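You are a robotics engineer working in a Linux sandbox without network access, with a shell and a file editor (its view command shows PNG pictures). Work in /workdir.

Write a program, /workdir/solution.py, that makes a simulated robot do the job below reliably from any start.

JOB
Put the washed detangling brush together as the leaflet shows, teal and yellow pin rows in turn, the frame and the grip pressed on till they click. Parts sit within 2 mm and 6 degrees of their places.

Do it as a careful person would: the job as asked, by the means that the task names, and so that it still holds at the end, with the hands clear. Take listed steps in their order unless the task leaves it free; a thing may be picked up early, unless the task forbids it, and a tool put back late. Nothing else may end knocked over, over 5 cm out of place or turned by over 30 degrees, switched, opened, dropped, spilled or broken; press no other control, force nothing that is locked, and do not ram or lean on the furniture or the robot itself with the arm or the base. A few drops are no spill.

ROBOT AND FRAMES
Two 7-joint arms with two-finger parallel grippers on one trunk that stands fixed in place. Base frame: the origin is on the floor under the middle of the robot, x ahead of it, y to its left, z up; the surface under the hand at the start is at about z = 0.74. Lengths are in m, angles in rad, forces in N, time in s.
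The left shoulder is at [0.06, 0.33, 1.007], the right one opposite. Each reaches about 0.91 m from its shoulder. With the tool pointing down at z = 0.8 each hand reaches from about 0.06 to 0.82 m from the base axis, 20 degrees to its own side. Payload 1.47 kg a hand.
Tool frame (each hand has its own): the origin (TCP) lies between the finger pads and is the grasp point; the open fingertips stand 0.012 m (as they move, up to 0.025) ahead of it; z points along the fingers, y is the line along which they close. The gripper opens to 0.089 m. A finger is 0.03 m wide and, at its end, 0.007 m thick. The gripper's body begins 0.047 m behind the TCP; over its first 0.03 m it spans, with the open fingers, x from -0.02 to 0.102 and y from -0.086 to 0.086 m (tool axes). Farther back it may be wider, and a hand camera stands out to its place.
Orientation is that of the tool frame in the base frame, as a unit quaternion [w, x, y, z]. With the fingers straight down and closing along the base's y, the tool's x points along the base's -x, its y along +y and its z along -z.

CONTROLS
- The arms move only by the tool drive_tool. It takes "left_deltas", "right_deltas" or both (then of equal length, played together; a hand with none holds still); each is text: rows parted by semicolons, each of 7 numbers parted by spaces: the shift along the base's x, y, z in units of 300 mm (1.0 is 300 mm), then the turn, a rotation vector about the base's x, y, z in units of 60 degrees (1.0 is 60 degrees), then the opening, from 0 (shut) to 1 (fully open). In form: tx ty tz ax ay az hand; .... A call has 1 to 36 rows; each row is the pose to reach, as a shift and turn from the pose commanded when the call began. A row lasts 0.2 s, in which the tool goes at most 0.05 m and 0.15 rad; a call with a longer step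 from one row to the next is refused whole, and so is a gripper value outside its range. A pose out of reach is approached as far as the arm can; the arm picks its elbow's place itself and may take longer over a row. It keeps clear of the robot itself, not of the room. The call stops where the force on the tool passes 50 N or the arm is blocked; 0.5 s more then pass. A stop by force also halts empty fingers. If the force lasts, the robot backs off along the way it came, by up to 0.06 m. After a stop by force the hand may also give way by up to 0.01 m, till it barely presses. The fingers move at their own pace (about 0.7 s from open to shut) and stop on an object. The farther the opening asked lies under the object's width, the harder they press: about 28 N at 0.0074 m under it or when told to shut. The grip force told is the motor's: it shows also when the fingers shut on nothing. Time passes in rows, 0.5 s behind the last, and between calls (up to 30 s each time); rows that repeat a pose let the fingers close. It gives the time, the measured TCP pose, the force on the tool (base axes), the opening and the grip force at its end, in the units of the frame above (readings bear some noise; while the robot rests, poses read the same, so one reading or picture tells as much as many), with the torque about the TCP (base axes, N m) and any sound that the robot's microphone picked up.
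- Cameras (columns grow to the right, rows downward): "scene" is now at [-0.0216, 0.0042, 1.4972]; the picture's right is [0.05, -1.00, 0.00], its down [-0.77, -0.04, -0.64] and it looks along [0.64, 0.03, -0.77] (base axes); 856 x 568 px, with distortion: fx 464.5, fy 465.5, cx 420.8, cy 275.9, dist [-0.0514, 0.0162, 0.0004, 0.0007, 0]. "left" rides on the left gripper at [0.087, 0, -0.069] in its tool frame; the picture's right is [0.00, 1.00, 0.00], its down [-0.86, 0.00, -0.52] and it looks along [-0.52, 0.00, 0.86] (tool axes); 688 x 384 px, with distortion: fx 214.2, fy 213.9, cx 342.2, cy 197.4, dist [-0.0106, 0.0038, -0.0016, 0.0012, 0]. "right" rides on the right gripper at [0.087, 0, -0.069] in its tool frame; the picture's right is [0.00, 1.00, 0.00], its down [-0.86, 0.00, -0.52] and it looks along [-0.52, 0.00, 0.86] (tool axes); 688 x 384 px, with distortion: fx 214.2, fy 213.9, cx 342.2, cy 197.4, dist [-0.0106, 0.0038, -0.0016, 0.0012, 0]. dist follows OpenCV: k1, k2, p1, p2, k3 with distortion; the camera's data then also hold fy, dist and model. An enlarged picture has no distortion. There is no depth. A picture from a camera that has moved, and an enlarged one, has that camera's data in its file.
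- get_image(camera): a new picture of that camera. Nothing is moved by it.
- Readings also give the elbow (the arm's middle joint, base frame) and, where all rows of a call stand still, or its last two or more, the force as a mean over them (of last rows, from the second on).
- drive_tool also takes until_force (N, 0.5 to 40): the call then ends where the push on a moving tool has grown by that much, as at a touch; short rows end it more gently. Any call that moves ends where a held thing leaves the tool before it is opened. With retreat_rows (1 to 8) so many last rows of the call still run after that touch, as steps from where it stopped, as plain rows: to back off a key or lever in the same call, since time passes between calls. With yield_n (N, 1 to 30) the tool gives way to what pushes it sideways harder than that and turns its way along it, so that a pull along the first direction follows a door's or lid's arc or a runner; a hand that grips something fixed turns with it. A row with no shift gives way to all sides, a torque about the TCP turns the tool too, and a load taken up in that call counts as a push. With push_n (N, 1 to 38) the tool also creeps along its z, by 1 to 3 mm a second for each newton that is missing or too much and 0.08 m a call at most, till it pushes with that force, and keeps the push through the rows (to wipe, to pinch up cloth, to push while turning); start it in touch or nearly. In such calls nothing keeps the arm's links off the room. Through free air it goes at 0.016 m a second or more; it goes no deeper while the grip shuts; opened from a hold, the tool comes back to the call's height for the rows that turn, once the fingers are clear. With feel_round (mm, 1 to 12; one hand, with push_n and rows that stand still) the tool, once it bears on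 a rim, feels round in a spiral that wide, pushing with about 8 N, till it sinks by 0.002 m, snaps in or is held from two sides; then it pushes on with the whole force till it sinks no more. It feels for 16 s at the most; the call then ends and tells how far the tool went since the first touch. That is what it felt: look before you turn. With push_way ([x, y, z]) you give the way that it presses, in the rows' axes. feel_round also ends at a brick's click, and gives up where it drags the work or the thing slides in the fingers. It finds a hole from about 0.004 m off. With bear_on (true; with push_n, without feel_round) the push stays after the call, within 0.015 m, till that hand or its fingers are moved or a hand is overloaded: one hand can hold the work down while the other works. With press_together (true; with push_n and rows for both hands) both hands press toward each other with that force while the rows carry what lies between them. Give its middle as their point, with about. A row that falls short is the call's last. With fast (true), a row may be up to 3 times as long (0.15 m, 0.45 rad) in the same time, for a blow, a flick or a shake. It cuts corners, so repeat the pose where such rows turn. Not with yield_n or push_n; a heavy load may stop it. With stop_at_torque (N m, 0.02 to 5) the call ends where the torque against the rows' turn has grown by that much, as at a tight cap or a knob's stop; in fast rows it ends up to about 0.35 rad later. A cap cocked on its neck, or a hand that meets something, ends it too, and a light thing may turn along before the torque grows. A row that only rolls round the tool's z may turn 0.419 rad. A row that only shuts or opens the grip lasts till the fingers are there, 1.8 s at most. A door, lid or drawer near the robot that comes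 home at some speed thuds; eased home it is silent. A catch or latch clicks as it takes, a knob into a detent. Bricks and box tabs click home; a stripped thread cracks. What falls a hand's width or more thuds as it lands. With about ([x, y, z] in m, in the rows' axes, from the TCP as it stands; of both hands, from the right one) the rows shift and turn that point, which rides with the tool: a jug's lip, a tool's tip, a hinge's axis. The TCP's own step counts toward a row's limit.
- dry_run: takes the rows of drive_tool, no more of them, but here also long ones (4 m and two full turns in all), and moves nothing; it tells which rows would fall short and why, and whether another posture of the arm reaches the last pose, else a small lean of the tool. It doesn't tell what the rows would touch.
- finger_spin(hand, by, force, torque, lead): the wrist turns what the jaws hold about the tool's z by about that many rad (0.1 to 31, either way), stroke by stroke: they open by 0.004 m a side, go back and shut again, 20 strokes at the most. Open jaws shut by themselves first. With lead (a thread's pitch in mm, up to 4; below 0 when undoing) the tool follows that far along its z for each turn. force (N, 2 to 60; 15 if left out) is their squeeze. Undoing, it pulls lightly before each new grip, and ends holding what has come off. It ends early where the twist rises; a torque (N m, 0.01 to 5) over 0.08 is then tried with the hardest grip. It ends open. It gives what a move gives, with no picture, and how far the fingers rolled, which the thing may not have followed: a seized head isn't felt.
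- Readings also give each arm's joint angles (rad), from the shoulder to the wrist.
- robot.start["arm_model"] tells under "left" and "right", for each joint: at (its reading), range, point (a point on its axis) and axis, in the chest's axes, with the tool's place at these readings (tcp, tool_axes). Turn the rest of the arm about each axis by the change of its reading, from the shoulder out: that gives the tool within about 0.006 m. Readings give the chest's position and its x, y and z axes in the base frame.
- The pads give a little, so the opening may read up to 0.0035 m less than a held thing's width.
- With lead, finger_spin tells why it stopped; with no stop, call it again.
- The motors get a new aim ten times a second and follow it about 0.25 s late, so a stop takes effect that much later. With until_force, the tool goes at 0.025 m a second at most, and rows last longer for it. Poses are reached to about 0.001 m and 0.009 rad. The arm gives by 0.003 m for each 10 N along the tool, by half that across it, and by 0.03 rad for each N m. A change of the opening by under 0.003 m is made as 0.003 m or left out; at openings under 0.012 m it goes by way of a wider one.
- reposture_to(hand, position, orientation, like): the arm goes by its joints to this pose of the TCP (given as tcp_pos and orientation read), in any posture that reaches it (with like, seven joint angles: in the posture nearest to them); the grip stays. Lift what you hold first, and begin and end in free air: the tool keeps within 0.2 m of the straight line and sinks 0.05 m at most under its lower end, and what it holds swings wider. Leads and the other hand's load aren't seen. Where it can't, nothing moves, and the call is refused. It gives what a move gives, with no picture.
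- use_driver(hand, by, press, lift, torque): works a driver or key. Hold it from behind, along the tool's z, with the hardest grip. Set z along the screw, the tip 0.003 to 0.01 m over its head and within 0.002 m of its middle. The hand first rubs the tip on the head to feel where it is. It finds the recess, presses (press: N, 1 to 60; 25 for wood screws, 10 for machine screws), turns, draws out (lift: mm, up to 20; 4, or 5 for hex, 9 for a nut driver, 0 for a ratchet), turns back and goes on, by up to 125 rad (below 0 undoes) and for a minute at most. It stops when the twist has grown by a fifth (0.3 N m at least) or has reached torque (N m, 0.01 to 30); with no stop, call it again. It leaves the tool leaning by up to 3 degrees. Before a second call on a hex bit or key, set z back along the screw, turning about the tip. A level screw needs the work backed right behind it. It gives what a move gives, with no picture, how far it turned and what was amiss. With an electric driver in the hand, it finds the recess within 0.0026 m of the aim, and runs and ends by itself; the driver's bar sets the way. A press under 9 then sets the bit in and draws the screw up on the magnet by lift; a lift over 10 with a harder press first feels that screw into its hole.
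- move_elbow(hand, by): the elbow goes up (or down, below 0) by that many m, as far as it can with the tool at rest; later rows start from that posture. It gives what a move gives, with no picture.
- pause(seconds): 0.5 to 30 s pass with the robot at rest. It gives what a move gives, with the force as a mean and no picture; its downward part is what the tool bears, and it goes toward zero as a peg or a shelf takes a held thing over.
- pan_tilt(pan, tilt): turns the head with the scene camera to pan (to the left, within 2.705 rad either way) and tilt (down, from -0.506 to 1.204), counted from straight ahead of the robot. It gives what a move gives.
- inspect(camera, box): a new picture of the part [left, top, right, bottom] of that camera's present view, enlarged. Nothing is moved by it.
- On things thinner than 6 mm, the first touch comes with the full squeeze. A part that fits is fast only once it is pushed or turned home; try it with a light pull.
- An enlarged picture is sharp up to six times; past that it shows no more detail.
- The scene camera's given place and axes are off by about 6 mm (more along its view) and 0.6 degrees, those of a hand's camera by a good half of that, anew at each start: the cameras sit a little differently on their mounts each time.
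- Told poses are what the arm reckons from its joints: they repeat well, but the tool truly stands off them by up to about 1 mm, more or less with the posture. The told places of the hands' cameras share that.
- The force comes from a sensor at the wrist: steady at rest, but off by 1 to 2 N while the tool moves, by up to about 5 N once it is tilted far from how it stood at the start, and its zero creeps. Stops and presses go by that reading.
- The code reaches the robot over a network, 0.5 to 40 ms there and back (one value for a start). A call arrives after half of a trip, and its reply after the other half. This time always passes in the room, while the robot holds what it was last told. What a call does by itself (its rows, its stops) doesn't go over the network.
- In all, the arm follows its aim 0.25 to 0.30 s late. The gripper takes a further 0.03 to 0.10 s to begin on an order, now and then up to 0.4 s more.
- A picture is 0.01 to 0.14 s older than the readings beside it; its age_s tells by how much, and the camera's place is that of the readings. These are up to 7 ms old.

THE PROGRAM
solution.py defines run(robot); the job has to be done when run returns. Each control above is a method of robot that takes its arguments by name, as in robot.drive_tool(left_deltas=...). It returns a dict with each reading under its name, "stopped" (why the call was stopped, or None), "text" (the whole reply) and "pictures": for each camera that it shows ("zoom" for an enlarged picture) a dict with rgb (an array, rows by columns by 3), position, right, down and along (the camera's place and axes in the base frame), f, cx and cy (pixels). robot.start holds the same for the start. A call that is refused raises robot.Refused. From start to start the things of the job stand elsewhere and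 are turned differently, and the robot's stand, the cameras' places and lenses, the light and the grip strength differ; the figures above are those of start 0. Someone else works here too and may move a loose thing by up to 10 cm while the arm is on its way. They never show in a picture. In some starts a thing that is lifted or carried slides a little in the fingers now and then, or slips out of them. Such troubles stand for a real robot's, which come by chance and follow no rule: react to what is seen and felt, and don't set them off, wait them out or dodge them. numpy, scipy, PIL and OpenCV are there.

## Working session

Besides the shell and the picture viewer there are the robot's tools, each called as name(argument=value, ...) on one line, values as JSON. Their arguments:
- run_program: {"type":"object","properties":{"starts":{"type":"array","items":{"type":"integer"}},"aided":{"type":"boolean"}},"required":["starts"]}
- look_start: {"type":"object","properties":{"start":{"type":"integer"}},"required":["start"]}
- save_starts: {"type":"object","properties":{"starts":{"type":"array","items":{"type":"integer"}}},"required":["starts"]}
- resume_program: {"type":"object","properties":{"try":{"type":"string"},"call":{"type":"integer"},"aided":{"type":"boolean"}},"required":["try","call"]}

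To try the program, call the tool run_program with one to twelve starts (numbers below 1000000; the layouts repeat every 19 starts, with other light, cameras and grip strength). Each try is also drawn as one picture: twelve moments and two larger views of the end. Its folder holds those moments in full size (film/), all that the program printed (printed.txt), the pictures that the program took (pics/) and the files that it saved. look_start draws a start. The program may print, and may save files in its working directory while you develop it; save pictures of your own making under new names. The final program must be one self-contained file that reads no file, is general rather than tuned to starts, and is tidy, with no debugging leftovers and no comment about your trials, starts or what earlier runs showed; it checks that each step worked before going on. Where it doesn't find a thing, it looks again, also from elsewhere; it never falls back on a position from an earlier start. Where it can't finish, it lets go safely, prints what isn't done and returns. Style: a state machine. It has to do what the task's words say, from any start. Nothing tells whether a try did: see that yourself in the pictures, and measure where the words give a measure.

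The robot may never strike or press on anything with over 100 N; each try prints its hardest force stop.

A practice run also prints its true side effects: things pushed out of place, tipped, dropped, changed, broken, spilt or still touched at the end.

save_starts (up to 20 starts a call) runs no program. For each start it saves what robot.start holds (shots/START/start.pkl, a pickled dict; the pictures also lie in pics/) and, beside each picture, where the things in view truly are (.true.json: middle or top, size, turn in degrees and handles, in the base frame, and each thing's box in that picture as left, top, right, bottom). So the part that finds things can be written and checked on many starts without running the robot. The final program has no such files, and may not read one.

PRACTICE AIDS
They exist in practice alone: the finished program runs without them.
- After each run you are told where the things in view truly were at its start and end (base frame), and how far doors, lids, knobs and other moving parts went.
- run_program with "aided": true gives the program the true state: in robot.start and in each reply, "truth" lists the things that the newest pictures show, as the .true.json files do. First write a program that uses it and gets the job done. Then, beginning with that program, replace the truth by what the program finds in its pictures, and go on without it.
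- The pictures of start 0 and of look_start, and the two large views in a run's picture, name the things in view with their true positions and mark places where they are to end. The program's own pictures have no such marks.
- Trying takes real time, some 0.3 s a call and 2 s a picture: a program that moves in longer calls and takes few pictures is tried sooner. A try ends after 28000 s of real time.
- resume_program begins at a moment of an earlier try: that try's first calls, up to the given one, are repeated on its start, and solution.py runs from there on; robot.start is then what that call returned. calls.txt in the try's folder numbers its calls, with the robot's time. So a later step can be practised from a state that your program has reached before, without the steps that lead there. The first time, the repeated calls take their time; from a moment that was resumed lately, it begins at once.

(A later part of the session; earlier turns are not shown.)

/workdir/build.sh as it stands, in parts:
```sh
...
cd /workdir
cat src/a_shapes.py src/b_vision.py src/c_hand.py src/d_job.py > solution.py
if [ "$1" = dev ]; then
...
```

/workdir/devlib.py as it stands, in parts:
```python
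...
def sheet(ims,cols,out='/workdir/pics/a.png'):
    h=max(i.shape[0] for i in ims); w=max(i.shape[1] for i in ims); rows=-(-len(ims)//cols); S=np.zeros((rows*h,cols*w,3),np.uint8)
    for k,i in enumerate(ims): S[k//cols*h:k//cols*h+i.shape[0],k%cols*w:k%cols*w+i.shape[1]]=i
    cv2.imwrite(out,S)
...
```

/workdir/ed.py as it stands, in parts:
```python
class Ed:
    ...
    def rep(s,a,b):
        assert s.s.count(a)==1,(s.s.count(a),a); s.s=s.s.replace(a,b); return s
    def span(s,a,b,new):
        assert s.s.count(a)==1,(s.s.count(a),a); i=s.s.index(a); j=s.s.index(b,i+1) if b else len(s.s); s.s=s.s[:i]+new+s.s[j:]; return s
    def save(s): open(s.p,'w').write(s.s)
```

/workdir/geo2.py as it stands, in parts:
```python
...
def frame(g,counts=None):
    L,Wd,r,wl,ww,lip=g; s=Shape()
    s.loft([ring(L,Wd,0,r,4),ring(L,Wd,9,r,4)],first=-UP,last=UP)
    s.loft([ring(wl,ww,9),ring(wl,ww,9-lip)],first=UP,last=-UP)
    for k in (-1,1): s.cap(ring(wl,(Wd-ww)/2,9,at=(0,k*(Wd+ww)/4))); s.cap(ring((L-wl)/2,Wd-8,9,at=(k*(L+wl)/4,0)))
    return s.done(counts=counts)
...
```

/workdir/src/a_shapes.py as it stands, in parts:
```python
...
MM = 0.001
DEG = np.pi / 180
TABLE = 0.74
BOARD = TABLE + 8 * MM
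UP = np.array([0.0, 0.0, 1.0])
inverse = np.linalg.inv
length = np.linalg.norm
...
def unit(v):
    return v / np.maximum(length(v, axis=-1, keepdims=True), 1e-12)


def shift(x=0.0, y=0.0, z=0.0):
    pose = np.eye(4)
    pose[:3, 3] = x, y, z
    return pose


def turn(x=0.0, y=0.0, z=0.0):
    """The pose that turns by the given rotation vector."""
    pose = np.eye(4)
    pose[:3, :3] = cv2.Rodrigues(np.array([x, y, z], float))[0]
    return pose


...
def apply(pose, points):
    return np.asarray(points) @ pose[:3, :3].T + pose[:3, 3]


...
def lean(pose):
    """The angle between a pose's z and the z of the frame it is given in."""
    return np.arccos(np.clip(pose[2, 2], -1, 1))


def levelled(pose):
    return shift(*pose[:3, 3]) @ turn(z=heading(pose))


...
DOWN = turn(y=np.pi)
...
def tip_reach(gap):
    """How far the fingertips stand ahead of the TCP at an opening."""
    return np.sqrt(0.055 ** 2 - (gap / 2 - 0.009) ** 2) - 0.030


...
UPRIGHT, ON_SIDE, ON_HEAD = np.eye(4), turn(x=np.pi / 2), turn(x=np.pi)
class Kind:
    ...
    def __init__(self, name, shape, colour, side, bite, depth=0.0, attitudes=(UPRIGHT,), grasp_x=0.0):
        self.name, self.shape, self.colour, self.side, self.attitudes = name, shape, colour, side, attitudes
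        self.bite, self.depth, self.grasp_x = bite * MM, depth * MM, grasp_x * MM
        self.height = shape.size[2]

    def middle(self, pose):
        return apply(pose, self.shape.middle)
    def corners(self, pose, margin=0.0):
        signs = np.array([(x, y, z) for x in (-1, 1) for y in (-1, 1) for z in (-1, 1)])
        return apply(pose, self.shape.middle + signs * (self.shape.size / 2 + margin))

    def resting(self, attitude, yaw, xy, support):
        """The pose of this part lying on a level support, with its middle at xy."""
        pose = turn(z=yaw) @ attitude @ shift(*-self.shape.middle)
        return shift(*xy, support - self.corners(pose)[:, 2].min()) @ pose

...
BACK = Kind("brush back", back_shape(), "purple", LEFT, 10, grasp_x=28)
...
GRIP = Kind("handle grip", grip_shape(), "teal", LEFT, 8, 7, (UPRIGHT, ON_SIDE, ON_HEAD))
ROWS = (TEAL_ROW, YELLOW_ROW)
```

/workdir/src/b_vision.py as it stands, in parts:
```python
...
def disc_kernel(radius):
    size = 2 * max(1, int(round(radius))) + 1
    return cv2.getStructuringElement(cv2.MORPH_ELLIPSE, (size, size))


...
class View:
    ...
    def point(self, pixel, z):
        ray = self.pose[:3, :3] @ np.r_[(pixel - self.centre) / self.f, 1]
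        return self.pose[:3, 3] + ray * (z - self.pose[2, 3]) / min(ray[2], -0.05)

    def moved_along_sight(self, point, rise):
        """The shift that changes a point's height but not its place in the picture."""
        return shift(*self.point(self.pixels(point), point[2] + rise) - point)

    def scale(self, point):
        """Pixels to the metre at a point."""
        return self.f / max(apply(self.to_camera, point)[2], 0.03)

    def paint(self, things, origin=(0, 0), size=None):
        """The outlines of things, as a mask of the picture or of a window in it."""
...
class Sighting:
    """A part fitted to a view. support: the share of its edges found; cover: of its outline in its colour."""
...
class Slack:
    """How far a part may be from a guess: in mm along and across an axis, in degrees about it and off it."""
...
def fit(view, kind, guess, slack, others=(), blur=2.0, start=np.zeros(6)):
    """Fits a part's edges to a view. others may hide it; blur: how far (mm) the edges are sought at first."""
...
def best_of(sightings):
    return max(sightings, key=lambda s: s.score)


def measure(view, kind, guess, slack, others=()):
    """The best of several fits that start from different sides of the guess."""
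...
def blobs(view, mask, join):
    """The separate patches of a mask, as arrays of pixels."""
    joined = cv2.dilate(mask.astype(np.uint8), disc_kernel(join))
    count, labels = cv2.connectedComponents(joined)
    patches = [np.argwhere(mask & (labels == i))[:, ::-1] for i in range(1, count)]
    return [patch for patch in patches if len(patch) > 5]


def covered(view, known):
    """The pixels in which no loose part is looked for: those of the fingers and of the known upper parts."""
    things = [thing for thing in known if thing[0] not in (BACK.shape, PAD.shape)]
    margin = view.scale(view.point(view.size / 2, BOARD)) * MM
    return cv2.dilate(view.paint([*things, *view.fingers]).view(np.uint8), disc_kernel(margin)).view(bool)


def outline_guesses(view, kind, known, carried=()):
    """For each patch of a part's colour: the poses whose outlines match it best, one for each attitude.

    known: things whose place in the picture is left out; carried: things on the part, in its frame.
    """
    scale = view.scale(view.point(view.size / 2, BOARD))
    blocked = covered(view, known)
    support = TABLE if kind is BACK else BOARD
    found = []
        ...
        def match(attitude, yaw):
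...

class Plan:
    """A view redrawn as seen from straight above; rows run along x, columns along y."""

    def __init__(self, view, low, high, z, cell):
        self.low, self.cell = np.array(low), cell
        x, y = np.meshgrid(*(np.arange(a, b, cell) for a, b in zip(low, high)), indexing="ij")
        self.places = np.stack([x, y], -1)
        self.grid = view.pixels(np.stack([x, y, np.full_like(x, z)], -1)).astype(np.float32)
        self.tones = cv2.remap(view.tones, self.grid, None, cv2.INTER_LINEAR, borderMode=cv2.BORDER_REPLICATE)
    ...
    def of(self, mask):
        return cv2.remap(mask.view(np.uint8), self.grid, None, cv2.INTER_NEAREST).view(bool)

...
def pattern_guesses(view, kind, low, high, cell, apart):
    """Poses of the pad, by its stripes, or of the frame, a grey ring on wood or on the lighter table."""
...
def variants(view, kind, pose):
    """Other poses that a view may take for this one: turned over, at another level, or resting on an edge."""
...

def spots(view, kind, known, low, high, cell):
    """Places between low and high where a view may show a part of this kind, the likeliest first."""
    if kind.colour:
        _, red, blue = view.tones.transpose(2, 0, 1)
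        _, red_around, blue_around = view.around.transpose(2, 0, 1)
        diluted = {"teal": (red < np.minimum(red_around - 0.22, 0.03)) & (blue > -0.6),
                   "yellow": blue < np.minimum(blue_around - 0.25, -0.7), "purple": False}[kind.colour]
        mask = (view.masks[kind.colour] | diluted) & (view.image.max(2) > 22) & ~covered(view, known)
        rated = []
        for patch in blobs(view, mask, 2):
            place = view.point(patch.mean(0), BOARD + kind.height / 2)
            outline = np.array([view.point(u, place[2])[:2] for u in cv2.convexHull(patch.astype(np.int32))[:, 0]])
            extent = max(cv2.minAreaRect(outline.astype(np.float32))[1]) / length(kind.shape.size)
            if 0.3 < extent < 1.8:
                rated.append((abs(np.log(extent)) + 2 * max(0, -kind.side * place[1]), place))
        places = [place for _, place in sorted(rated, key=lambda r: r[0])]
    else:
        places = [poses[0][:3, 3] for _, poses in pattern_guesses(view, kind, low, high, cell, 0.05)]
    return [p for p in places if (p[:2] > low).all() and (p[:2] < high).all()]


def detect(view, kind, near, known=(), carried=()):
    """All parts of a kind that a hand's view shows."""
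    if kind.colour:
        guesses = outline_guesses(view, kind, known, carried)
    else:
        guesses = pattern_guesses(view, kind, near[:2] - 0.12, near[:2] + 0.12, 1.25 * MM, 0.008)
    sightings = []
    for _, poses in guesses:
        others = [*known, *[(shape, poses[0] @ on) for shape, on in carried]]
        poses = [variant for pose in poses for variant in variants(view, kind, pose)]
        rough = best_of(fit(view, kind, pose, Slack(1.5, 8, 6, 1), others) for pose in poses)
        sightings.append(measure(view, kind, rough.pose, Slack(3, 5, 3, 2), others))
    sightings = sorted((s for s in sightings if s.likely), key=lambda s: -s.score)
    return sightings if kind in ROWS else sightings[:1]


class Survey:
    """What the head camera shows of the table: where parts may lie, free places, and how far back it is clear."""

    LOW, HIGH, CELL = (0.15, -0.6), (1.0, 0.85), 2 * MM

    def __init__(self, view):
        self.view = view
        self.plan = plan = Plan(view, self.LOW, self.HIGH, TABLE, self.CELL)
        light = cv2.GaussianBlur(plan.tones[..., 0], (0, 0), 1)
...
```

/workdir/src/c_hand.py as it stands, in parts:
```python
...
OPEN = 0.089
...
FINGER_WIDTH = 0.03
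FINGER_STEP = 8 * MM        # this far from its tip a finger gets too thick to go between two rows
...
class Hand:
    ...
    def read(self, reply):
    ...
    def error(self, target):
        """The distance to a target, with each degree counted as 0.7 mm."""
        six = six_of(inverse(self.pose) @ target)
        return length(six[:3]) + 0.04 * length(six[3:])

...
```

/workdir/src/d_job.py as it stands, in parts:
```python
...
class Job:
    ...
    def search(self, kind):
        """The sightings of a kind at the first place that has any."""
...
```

```bash
cd /workdir; cat > t5.py <<'E'
import re,glob,sys,numpy as np
for f in sorted(glob.glob('runs/%s_start*/log.txt'%sys.argv[1])):
    L=open(f).read().split('\n'); out=[]
    for i,l in enumerate(L):
        m=re.match(r'\s*(\d+) c(\d+) ALIGN \[(.*)\]',l)
        if not m: continue
        M=[]
        for k in L[i+1:i+9]:
            if re.match(r'\s*\d+ c\d+',k): break
            q=re.search(r'measure (.*?) \[(.*?)\] y(\S+) l(\S+) s(\S+) c(\S+)',k)
            if q: M.append((q[1],np.array(q[2].split(),float),float(q[4]),float(q[5])*float(q[6])))
        if len(M)>=2:
            d=M[1][1]-M[0][1]; out.append('%s%s'%(m[3][:3],'(SLID %s lean %.0f ds %.2f)'%(d.round(1),M[1][2],M[1][3]-M[0][3]) if M[1][3]-M[0][3]>0.08 else ''))
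        else: out.append(m[3][:3]+'(DROP)')
    print(f.split('/')[1],' '.join(out))
E
python3 t5.py 017; python3 t5.py 00[89]; python3 t5.py 01[0-6]
```

```text
017_start1 pad tea
017_start2 pad tea tea tea tea yel yel yel fra
017_start3 pad tea tea tea tea yel yel(DROP) yel(DROP)
017_start4 pad tea tea tea tea yel yel yel fra(DROP) fra
017_start5 pad(DROP) pad tea(SLID [2.  0.  4.6] lean 4 ds 0.08) tea tea tea yel yel yel fra(DROP) fra
017_start6 pad tea tea(SLID [-1.5 -0.1  2.2] lean 2 ds 0.15) tea tea tea(SLID [ 3.8 -0.1  4.9] lean 1 ds 0.10) tea tea tea tea yel yel yel fra fra
017_start7 pad pad tea(SLID [ 0.7 -0.1  2. ] lean 2 ds 0.08) tea
017_start9 pad tea tea
008_start0 pad tea(SLID [ -0.6  39.1 -50.7] lean 0 ds 0.22) tea(SLID [  1.6  12.7 -50.8] lean 0 ds 0.14) tea(SLID [  0.3 -12.8 -51.4] lean 0 ds 0.23) tea(SLID [  0.2 -38.3 -51.1] lean 0 ds 0.20) tea(SLID [  0.5 -39.1 -51.3] lean 0 ds 0.29) yel(DROP) yel(DROP) yel(DROP) yel(DROP) yel(DROP) yel(DROP) yel(DROP) yel(DROP)
009_start0 pad tea tea tea tea tea tea tea tea yel(DROP) yel yel(DROP) yel
010_start0 
011_start0 
012_start0 pad pad pad tea tea tea tea yel yel yel fra fra fra fra fra fra fra fra
012_start8 pad tea tea tea tea yel yel yel yel yel yel yel yel
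013_start0 
014_start8 
015_start0 
016_start0 gri
016_start1 gri gri
016_start8 gri gri gri
```

```bash
cd /workdir; sed -n 203,232p runs/017_start3/log.txt | cut -c1-170; python3 - <<'E'
from devlib import *
import re
L=open('runs/017_start3/log.txt').read().split('\n')[204:232]
ns=sorted({int(m) for l in L for m in re.findall(r' v(\d+) ',l)}); print(ns)
ns=list(range(ns[0]-1,ns[-1]+1))[:9]
ims=[cv2.imread('runs/017_start3/ov/%03d.jpg'%n) for n in ns]
sheet([cv2.resize(i,None,fx=420/max(i.shape),fy=420/max(i.shape)) for i in ims],3)
E
```

```text
  370 c275 RECOVER [yellow pin row in slot 4] try 1 right gap 0.0
  370 c275 LET_GO [yellow pin row in slot 4] try 1 right gap 0.0
  372 c277 FIND [yellow pin row in slot 4] try 1 right gap 24.8
      v84 detect yellow pin row [ 667.2 -170.9  761.3] y1.2 l0.9 s0.73 c1.00 err [0.2 0.1 1.3]
      v84 detect yellow pin row [ 672.2 -225.9  760.5] y1.4 l0.4 s0.68 c0.89 err [-0.8  0.1  0.5]
  374 c280 PICK [yellow pin row in slot 4] try 1 right gap 88.8
      v85 detect yellow pin row [ 666.9 -171.1  761. ] y1.0 l0.6 s0.75 c0.99 err [-0.1 -0.1  1. ]
      v85 detect yellow pin row [ 672.4 -225.9  760.8] y1.7 l0.6 s0.66 c0.91 err [-0.6  0.1  0.8]
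      v86 measure yellow pin row [ 666.9 -171.1  761.6] y0.9 l0.5 s0.80 c0.98 err [-0.1 -0.1  1.6]
      feel right 6N -> False left [ 0.  -0.8  0.7] f [-0.2 -0.3  0.3] gap 22.7
  385 c288 CARRY [yellow pin row in slot 4] try 1 right gap 4.4
  385 c288 ALIGN [yellow pin row in slot 4] try 1 right gap 4.4
      >> stopped in row 6 (right hand): the held thing left the tool; the commanded pose is now the measured one
      !! Trouble stopped in row 6 (right hand): the held thing left the tool; the commanded pose is now the measured one
  387 c290 RECOVER [yellow pin row in slot 4] try 2 right gap 0.0
  387 c290 LET_GO [yellow pin row in slot 4] try 2 right gap 0.0
  390 c292 FIND [yellow pin row in slot 4] try 2 right gap 24.8
      v88 detect yellow pin row [ 548.1 -145.7  749.9] y0.3 l88.9 s0.75 c1.00 err [-0.9 -0.7 -0.1]
  391 c295 PICK [yellow pin row in slot 4] try 2 right gap 88.8
      v89 detect yellow pin row [ 548.6 -144.7  751. ] y0.8 l88.6 s0.81 c0.98 err [-0.4  0.3  1. ]
      v90 measure yellow pin row [ 548.5 -145.2  751.1] y0.6 l88.6 s0.80 c0.96 err [-0.5 -0.2  1.1]
      feel right 6N -> False left [ 0.4 -0.3 -0.1] f [-0.1 -0.6  0.5] gap 59.5
  403 c303 CARRY [yellow pin row in slot 4] try 2 right gap 42.0
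  403 c303 HAND_OVER [yellow pin row in slot 4] try 2 right gap 42.0
      v91 measure yellow pin row [ 397.6 -167.4  831.7] y-179.0 l46.1 s0.91 c0.93 err [-0.4  0.6  1.7]
      feel left 5N -> True left [1.4 6.1 6.2] f [1.1 0.8 1.8] gap 16.4
      !! Trouble the fingers meet something
  424 c315 RECOVER [yellow pin row in slot 4] try 3 right gap 42.0
  425 c316 CARRY [yellow pin row in slot 4] try 3 right gap 42.0
  425 c316 HAND_OVER [yellow pin row in slot 4] try 3 right gap 42.0
[84, 85, 86, 88, 89, 90, 91]
```

View /workdir/pics/a.png

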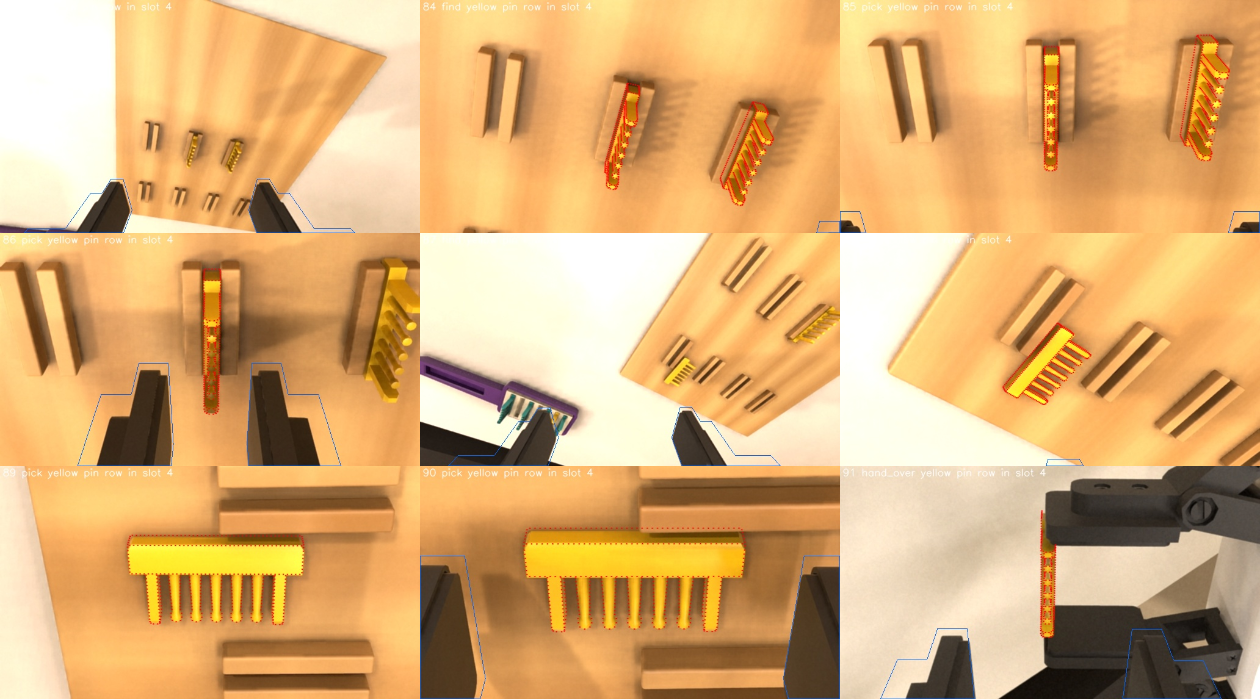

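```bash
cd /workdir; cat ed.py; mkdir -p bak/017; cp src/*.py bak/017/; cat > e1.py <<'E'
from ed import Ed
e=Ed('b_vision.py')
e.span('def outline_guesses(view, kind, known, carried=()):','class Plan:','''class Patch:
    """A patch of a part's colour, to be matched with the part's outline. carried: things on the part, in its frame."""

    def __init__(self, view, kind, pixels, blocked, carried):
        self.view, self.kind, self.carried = view, kind, carried
        self.support = TABLE if kind is BACK else BOARD
        self.place = view.point(pixels.mean(0), self.support + kind.height / 2)
        extent = length(kind.shape.size) * view.scale(self.place)
        self.plausible = 0.3 * extent < length(np.ptp(pixels, axis=0)) < 1.6 * extent
        self.low = low = np.maximum(pixels.mean(0) - 0.8 * extent, 0).astype(int)
        self.high = high = np.minimum(pixels.mean(0) + 0.8 * extent, view.size).astype(int)
        mask = np.zeros(blocked.shape, bool)
        mask[pixels[:, 1], pixels[:, 0]] = True
        window = np.s_[low[1]:high[1], low[0]:high[0]]
        self.mask, self.free, self.spread = mask[window], ~blocked[window], pixels.var(0).sum()

    def match(self, attitude, yaw, any_level):
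        """How well the outline of the part turned like this can be laid over the patch, and the pose for that."""
        view, kind, size = self.view, self.kind, self.high - self.low
        pose, overlap = kind.resting(attitude, yaw, self.place[:2], self.support), 0.0
        for _ in range(3 if any_level else 2):
            drawn = view.paint([(kind.shape, pose)], self.low, size) & self.free
            if self.carried:
                drawn &= ~view.paint([(shape, pose @ on) for shape, on in self.carried], self.low, size)
            m = cv2.moments(drawn.view(np.uint8), True)
            if m["m00"] < 5:
                break
            overlap = np.count_nonzero(drawn & self.mask) / np.count_nonzero(drawn | self.mask)
            middle = kind.middle(pose)
            seen_at = self.low + np.array([m["m10"], m["m01"]]) / m["m00"]
            way = view.point(view.pixels(self.place), middle[2]) - view.point(seen_at, middle[2])
            if any_level:
                too_large = np.sqrt((m["mu20"] + m["mu02"]) / m["m00"] / self.spread)
                way += (middle + way - view.pose[:3, 3]) * np.clip(too_large - 1, -0.15, 0.15)
            pose = shift(*way) @ pose
        return overlap, yaw, pose

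    def poses(self, attitudes, any_level=False):
        """The poses that match best, the best first; none where the patch is nothing like the part."""
        options = []
        for attitude in attitudes:
            rough = [self.match(attitude, yaw * DEG, any_level) for yaw in range(0, 360, 12)]
            _, yaw, _ = max(rough, key=lambda m: m[0])
            fine = [self.match(attitude, yaw + more * DEG, any_level) for more in range(-6, 7, 2)]
            options.append(max(fine, key=lambda m: m[0]))
        options.sort(key=lambda m: -m[0])
        return [pose for overlap, _, pose in options if options[0][0] > 0.4 and overlap > 0.8 * options[0][0]]


''')
e.span('def detect(view, kind, near, known=(), carried=()):','class Survey:','''def fit_level(view, kind, guesses, others):
    """The best fit of a part that lies about as one of the guesses has it."""
    poses = [variant for pose in guesses for variant in variants(view, kind, pose)]
    rough = best_of(fit(view, kind, pose, Slack(1.5, 8, 6, 1), others) for pose in poses)
    return measure(view, kind, rough.pose, Slack(3, 5, 3, 2), others)


def fit_askew(view, kind, guesses, others):
    """The best fit of a part that may lean on something, at any height that things on the table have."""
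    slack = Slack(6, 3, 8, 8, unit(kind.middle(guesses[0]) - view.pose[:3, 3]))
    rough = best_of(fit(view, kind, pose, slack, others) for pose in guesses)
    best = measure(view, kind, rough.pose, slack, others)
    height = kind.corners(best.pose)[:, 2].min() - TABLE
    return best if best.good and -6 * MM < height < 0.05 else Sighting(kind, best.pose)


def detect(view, kind, near, known=(), carried=(), fallen=False):
    """All parts of a kind that a hand's view shows. fallen: whether one of them may lie askew."""
    sightings = []
    if kind.colour:
        blocked = covered(view, known)
        join = view.scale(view.point(view.size / 2, BOARD)) * (4 if kind is BACK else 2.5) * MM
        patches = [Patch(view, kind, pixels, blocked, carried)
                   for pixels in blobs(view, view.masks[kind.colour] & ~blocked, join)]
        for patch in (patch for patch in patches if patch.plausible):
            best, poses = Sighting(kind, np.eye(4)), patch.poses(kind.attitudes)
            if poses:
                best = fit_level(view, kind, poses, [*known, *[(shape, poses[0] @ on) for shape, on in carried]])
            if not carried and (not best.likely or fallen and best.score < 0.7):
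                poses = patch.poses([turn(y=slope * DEG) @ turn(x=roll * DEG)
                                     for roll in kind.rolls for slope in (0, -15, 15)], True)
                askew = fit_askew(view, kind, poses[:8], known) if poses else best
                best = askew if askew.score > best.score + 0.06 else best
            sightings.append(best)
    else:
        for _, poses in pattern_guesses(view, kind, near[:2] - 0.12, near[:2] + 0.12, 1.25 * MM, 0.008):
            best = fit_level(view, kind, poses, known)
            if fallen and best.score < 0.7:
                askew = fit_askew(view, kind, leaning(view, kind, poses[0]), known)
                best = askew if askew.score > best.score + 0.06 else best
            sightings.append(best)
    sightings = sorted((s for s in sightings if s.likely), key=lambda s: -s.score)
    return sightings if kind in ROWS else sightings[:1]


def bumps(view, kind, pose):
    """Points round a part where a view shows the edges of other things, such as the rails on the boards."""
    middle, floor = kind.middle(pose), kind.corners(pose)[:, 2].min()
    plan = Plan(view, middle[:2] - 0.06, middle[:2] + 0.06, floor + 4 * MM, 1 * MM)
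    own = cv2.dilate(plan.of(view.paint([(kind.shape, pose)])).view(np.uint8), disc_kernel(3)).view(bool)
    edges = length(np.gradient(cv2.GaussianBlur(plan.tones[..., 0], (0, 0), 0.7)), axis=0) > 0.045
    places = plan.places[edges & plan.seen & ~own]
    return np.c_[places, np.full(len(places), floor + 3 * MM)]


''')
e.rep('''def spots(view, kind, known, low, high, cell):''','''def leaning(view, kind, pose):
    """Poses of a flat part that lies higher up and askew, where a view shows it about like this one."""
    tilts = [(0, 0), (20, 0), (-20, 0), (0, 16), (0, -16)]
    return [view.moved_along_sight(kind.middle(pose), rise * MM) @ pose @ shift(z=kind.height)
            @ turn(*np.multiply(tilt, DEG)) @ shift(z=-kind.height) for rise in (0, 12, 24) for tilt in tilts]


def spots(view, kind, known, low, high, cell):''')
e.save()

e=Ed('a_shapes.py')
e.rep('''        self.height = shape.size[2]
''','''        self.height = shape.size[2]
        self.rolls = range(0, 121, 20) if ON_SIDE in [id(a) for a in attitudes] else (-12, 0, 12)
''').save()
E
echo
```

```text
class Ed:
    def __init__(s,name): s.p='/workdir/src/'+name; s.s=open(s.p).read()
    def rep(s,a,b):
        assert s.s.count(a)==1,(s.s.count(a),a); s.s=s.s.replace(a,b); return s
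    def span(s,a,b,new):
        assert s.s.count(a)==1,(s.s.count(a),a); i=s.s.index(a); j=s.s.index(b,i+1) if b else len(s.s); s.s=s.s[:i]+new+s.s[j:]; return s
    def save(s): open(s.p,'w').write(s.s)
```

```bash
cd /workdir; python3 - <<'E'
s=open('e1.py').read()
s=s[:s.index("e=Ed('a_shapes.py')")]
s=s.replace('''Sighting(kind, np.eye(4)), patch.poses(kind.attitudes)''','''Sighting(kind, np.eye(4)), patch.poses([turn(x=roll * DEG) for roll in kind.rolls])''')
s=s.replace('''for roll in kind.rolls for slope in (0, -15, 15)], True)''','''for roll in range(0, max(kind.rolls) + 31, 20) for slope in (0, -15, 15)], True)''')
s+='''
e=Ed('a_shapes.py')
e.rep("UPRIGHT, ON_SIDE, ON_HEAD = np.eye(4), turn(x=np.pi / 2), turn(x=np.pi)\\n\\n\\n","")
e.rep("attitudes: the ways it may lie;","rolls: the turns (degrees) about its length that it may rest at;")
e.rep("    depth: how far (mm) it sinks into its place; rolls: the turns (degrees) about its length that it may rest at;\\n    grasp_x: where (mm) along its length it is taken.","    depth: how far (mm) it sinks into its place; grasp_x: where (mm) along its length it is taken;\\n    rolls: the turns (degrees) about its length at which it may rest.")
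e.rep("attitudes=(UPRIGHT,), grasp_x=0.0):","grasp_x=0.0, rolls=(0,)):")
e.rep("self.side, self.attitudes = name, shape, colour, side, attitudes","self.side, self.rolls = name, shape, colour, side, rolls")
e.rep("@ ON_HEAD @","@ turn(x=np.pi) @")
e.rep('12, 8, (UPRIGHT, ON_SIDE), grasp_x=8)','12, 8, grasp_x=8, rolls=(0, 90))')
e.rep('7.8, 8, (UPRIGHT, ON_SIDE), grasp_x=8)','7.8, 8, grasp_x=8, rolls=(0, 90))')
e.rep('8, 7, (UPRIGHT, ON_SIDE, ON_HEAD))','8, 7, rolls=(0, 90, 180))')
e.save()
Ed('b_vision.py').rep("kind.resting(UPRIGHT, yaw, xy, support)","kind.resting(np.eye(4), yaw, xy, support)").save()

e=Ed('c_hand.py')
e.rep("""        self.reply = reply

    def heard_click(self):
        return any(word in str(self.reply.get("heard")) for word in ("snap", "click"))
""","""        self.clicked |= any(word in str(reply.get("heard")) for word in ("snap", "click"))
""")
e.rep("        self.read(robot.start)\\n","        self.clicked = False\\n        self.read(robot.start)\\n")
e.rep("""            self.read(self.robot.drive_tool(**{self.side + "_deltas": text}, **options))
            self.aim, poses = poses[len(rows) - 1], poses[len(rows):]
            if self.reply["stopped"]:
                self.aim = self.pose
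                return self.reply["stopped"]
""","""            reply = self.robot.drive_tool(**{self.side + "_deltas": text}, **options)
            self.read(reply)
            self.aim, poses = poses[len(rows) - 1], poses[len(rows):]
            if reply["stopped"]:
                self.aim = self.pose
                return reply["stopped"]
""")
e.rep("""    def park(self):
        if self.error(self.home) > 0.02:
""","""    @property
    def parked(self):
        return self.error(self.home) < 0.02

    def park(self):
        if not self.parked:
""")
e.span("class Grasp:",None,\'\'\'BAR = np.array([0, 0, 4]) * MM, np.array([42, 5, 8]) * MM       # the middle and the size of a row's bar


class Grasp:
    """A way to take a part from above. held: the part's pose in the tool frame; width: what the fingers shut on.

    attitude: how the part lies under the tool; yaw: the tool's, from the part's length; pitch: the tool's lean;
    aside: how far toward its pins a row is taken; room: how far the fingers stand off each side as they come down.
    """

    def __init__(self, kind, attitude, yaw, pitch=0.0, aside=0.0, room=9 * MM):
        self.attitude, self.pitch, self.room = attitude, pitch, room
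        by_ends = abs(np.sin(yaw)) > 0.5
        self.upright = lean(attitude) < 1 * DEG and not by_ends
        core, size = BAR if by_ends and kind in ROWS else (kind.shape.middle * (0, 1, 1), kind.shape.size)
        size = np.abs(attitude[:3, :3]) @ size
        self.width = size[0] if by_ends else size[1]
        corner = FINGER_WIDTH / 2 * abs(np.sin(pitch))
        if self.upright:
            self.bite = kind.bite - corner
        else:
            self.bite = min(size[2] + 0.5 * MM - corner, size[2] if kind in ROWS else 10 * MM) 
        x = kind.grasp_x * (1 if kind is BACK else np.cos(yaw))
        tips = shift(x, np.copysign(1, attitude[1, 2]) * aside, size[2] / 2 - self.bite) @ turn(z=yaw) @ DOWN @ turn(y=pitch)
        self.held = inverse(shift(*core) @ inverse(attitude) @ tips @ shift(z=-tip_reach(self.width)))
        self.firm = self.upright or kind is GRIP or apply(self.held, core)[2] < tip_reach(self.width) - 0.3 * MM
        flat = abs(attitude[2, 1]) > 0.96 or kind is GRIP
        self.passable = by_ends and flat and pitch == 0 and self.held[0, 2] < 0.5 and (kind is GRIP or aside < -6 * MM)

    @property
    def opening(self):
        return min(self.width + 2 * self.room, OPEN)

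    def tool(self, part):
        return part @ inverse(self.held)

    def in_the_way(self, part, points):
        """How many of the points the fingers meet as they come down and shut."""
        x, y, z = np.abs(apply(inverse(self.tool(part)), points) - (0, 0, 0.1)).T
        height = z - 0.1 + tip_reach(self.width)
        outer = self.opening / 2 + np.where(height > FINGER_STEP, 16 * MM, 8 * MM)
        return np.count_nonzero((height > 0) & (x < FINGER_WIDTH / 2 + 1 * MM) & (y > self.width / 2) & (y < outer))


def nearest_rest(pose, up=UP):
    """The attitude, rolled by whole quarter turns, that is nearest to a part's."""
    _, y, z = up @ pose[:3, :3]
    return turn(x=round(np.arctan2(y, z) / (np.pi / 2)) * np.pi / 2)


def grasps(kind, pose):
    """The ways to take a part that lies like this."""
    rest, as_it_lies = nearest_rest(pose), inverse(levelled(pose)) @ pose
    ways = []
    if kind not in ROWS or lean(as_it_lies @ inverse(rest)) < 22 * DEG:
        ways += [(rest, yaw, 0) for yaw in (0, 180)]
    if kind is GRIP and lean(rest) > 1 * DEG:
        ways += [(rest, yaw, 0) for yaw in (90, 270)]
    if kind in ROWS:
        ways += [(as_it_lies, yaw, aside) for yaw in (90, 270) for aside in (-10, -7, -3, 1, 5, 9, 13)]
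    options = [Grasp(kind, attitude, yaw * DEG, pitch * DEG, aside * MM, room * MM) for attitude, yaw, aside in ways
               for pitch in range(-24, 25, 6) for room in ((9, 4, 1.5) if kind in ROWS else (9,))]
    return [grasp for grasp in options if grasp.firm]
\'\'\')
e.save()
'''
open('e1.py','w').write(s)
E
python3 e1.py && grep -n "self.bite = min" src/c_hand.py
```

```text
220:            self.bite = min(size[2] + 0.5 * MM - corner, size[2] if kind in ROWS else 10 * MM) 
```

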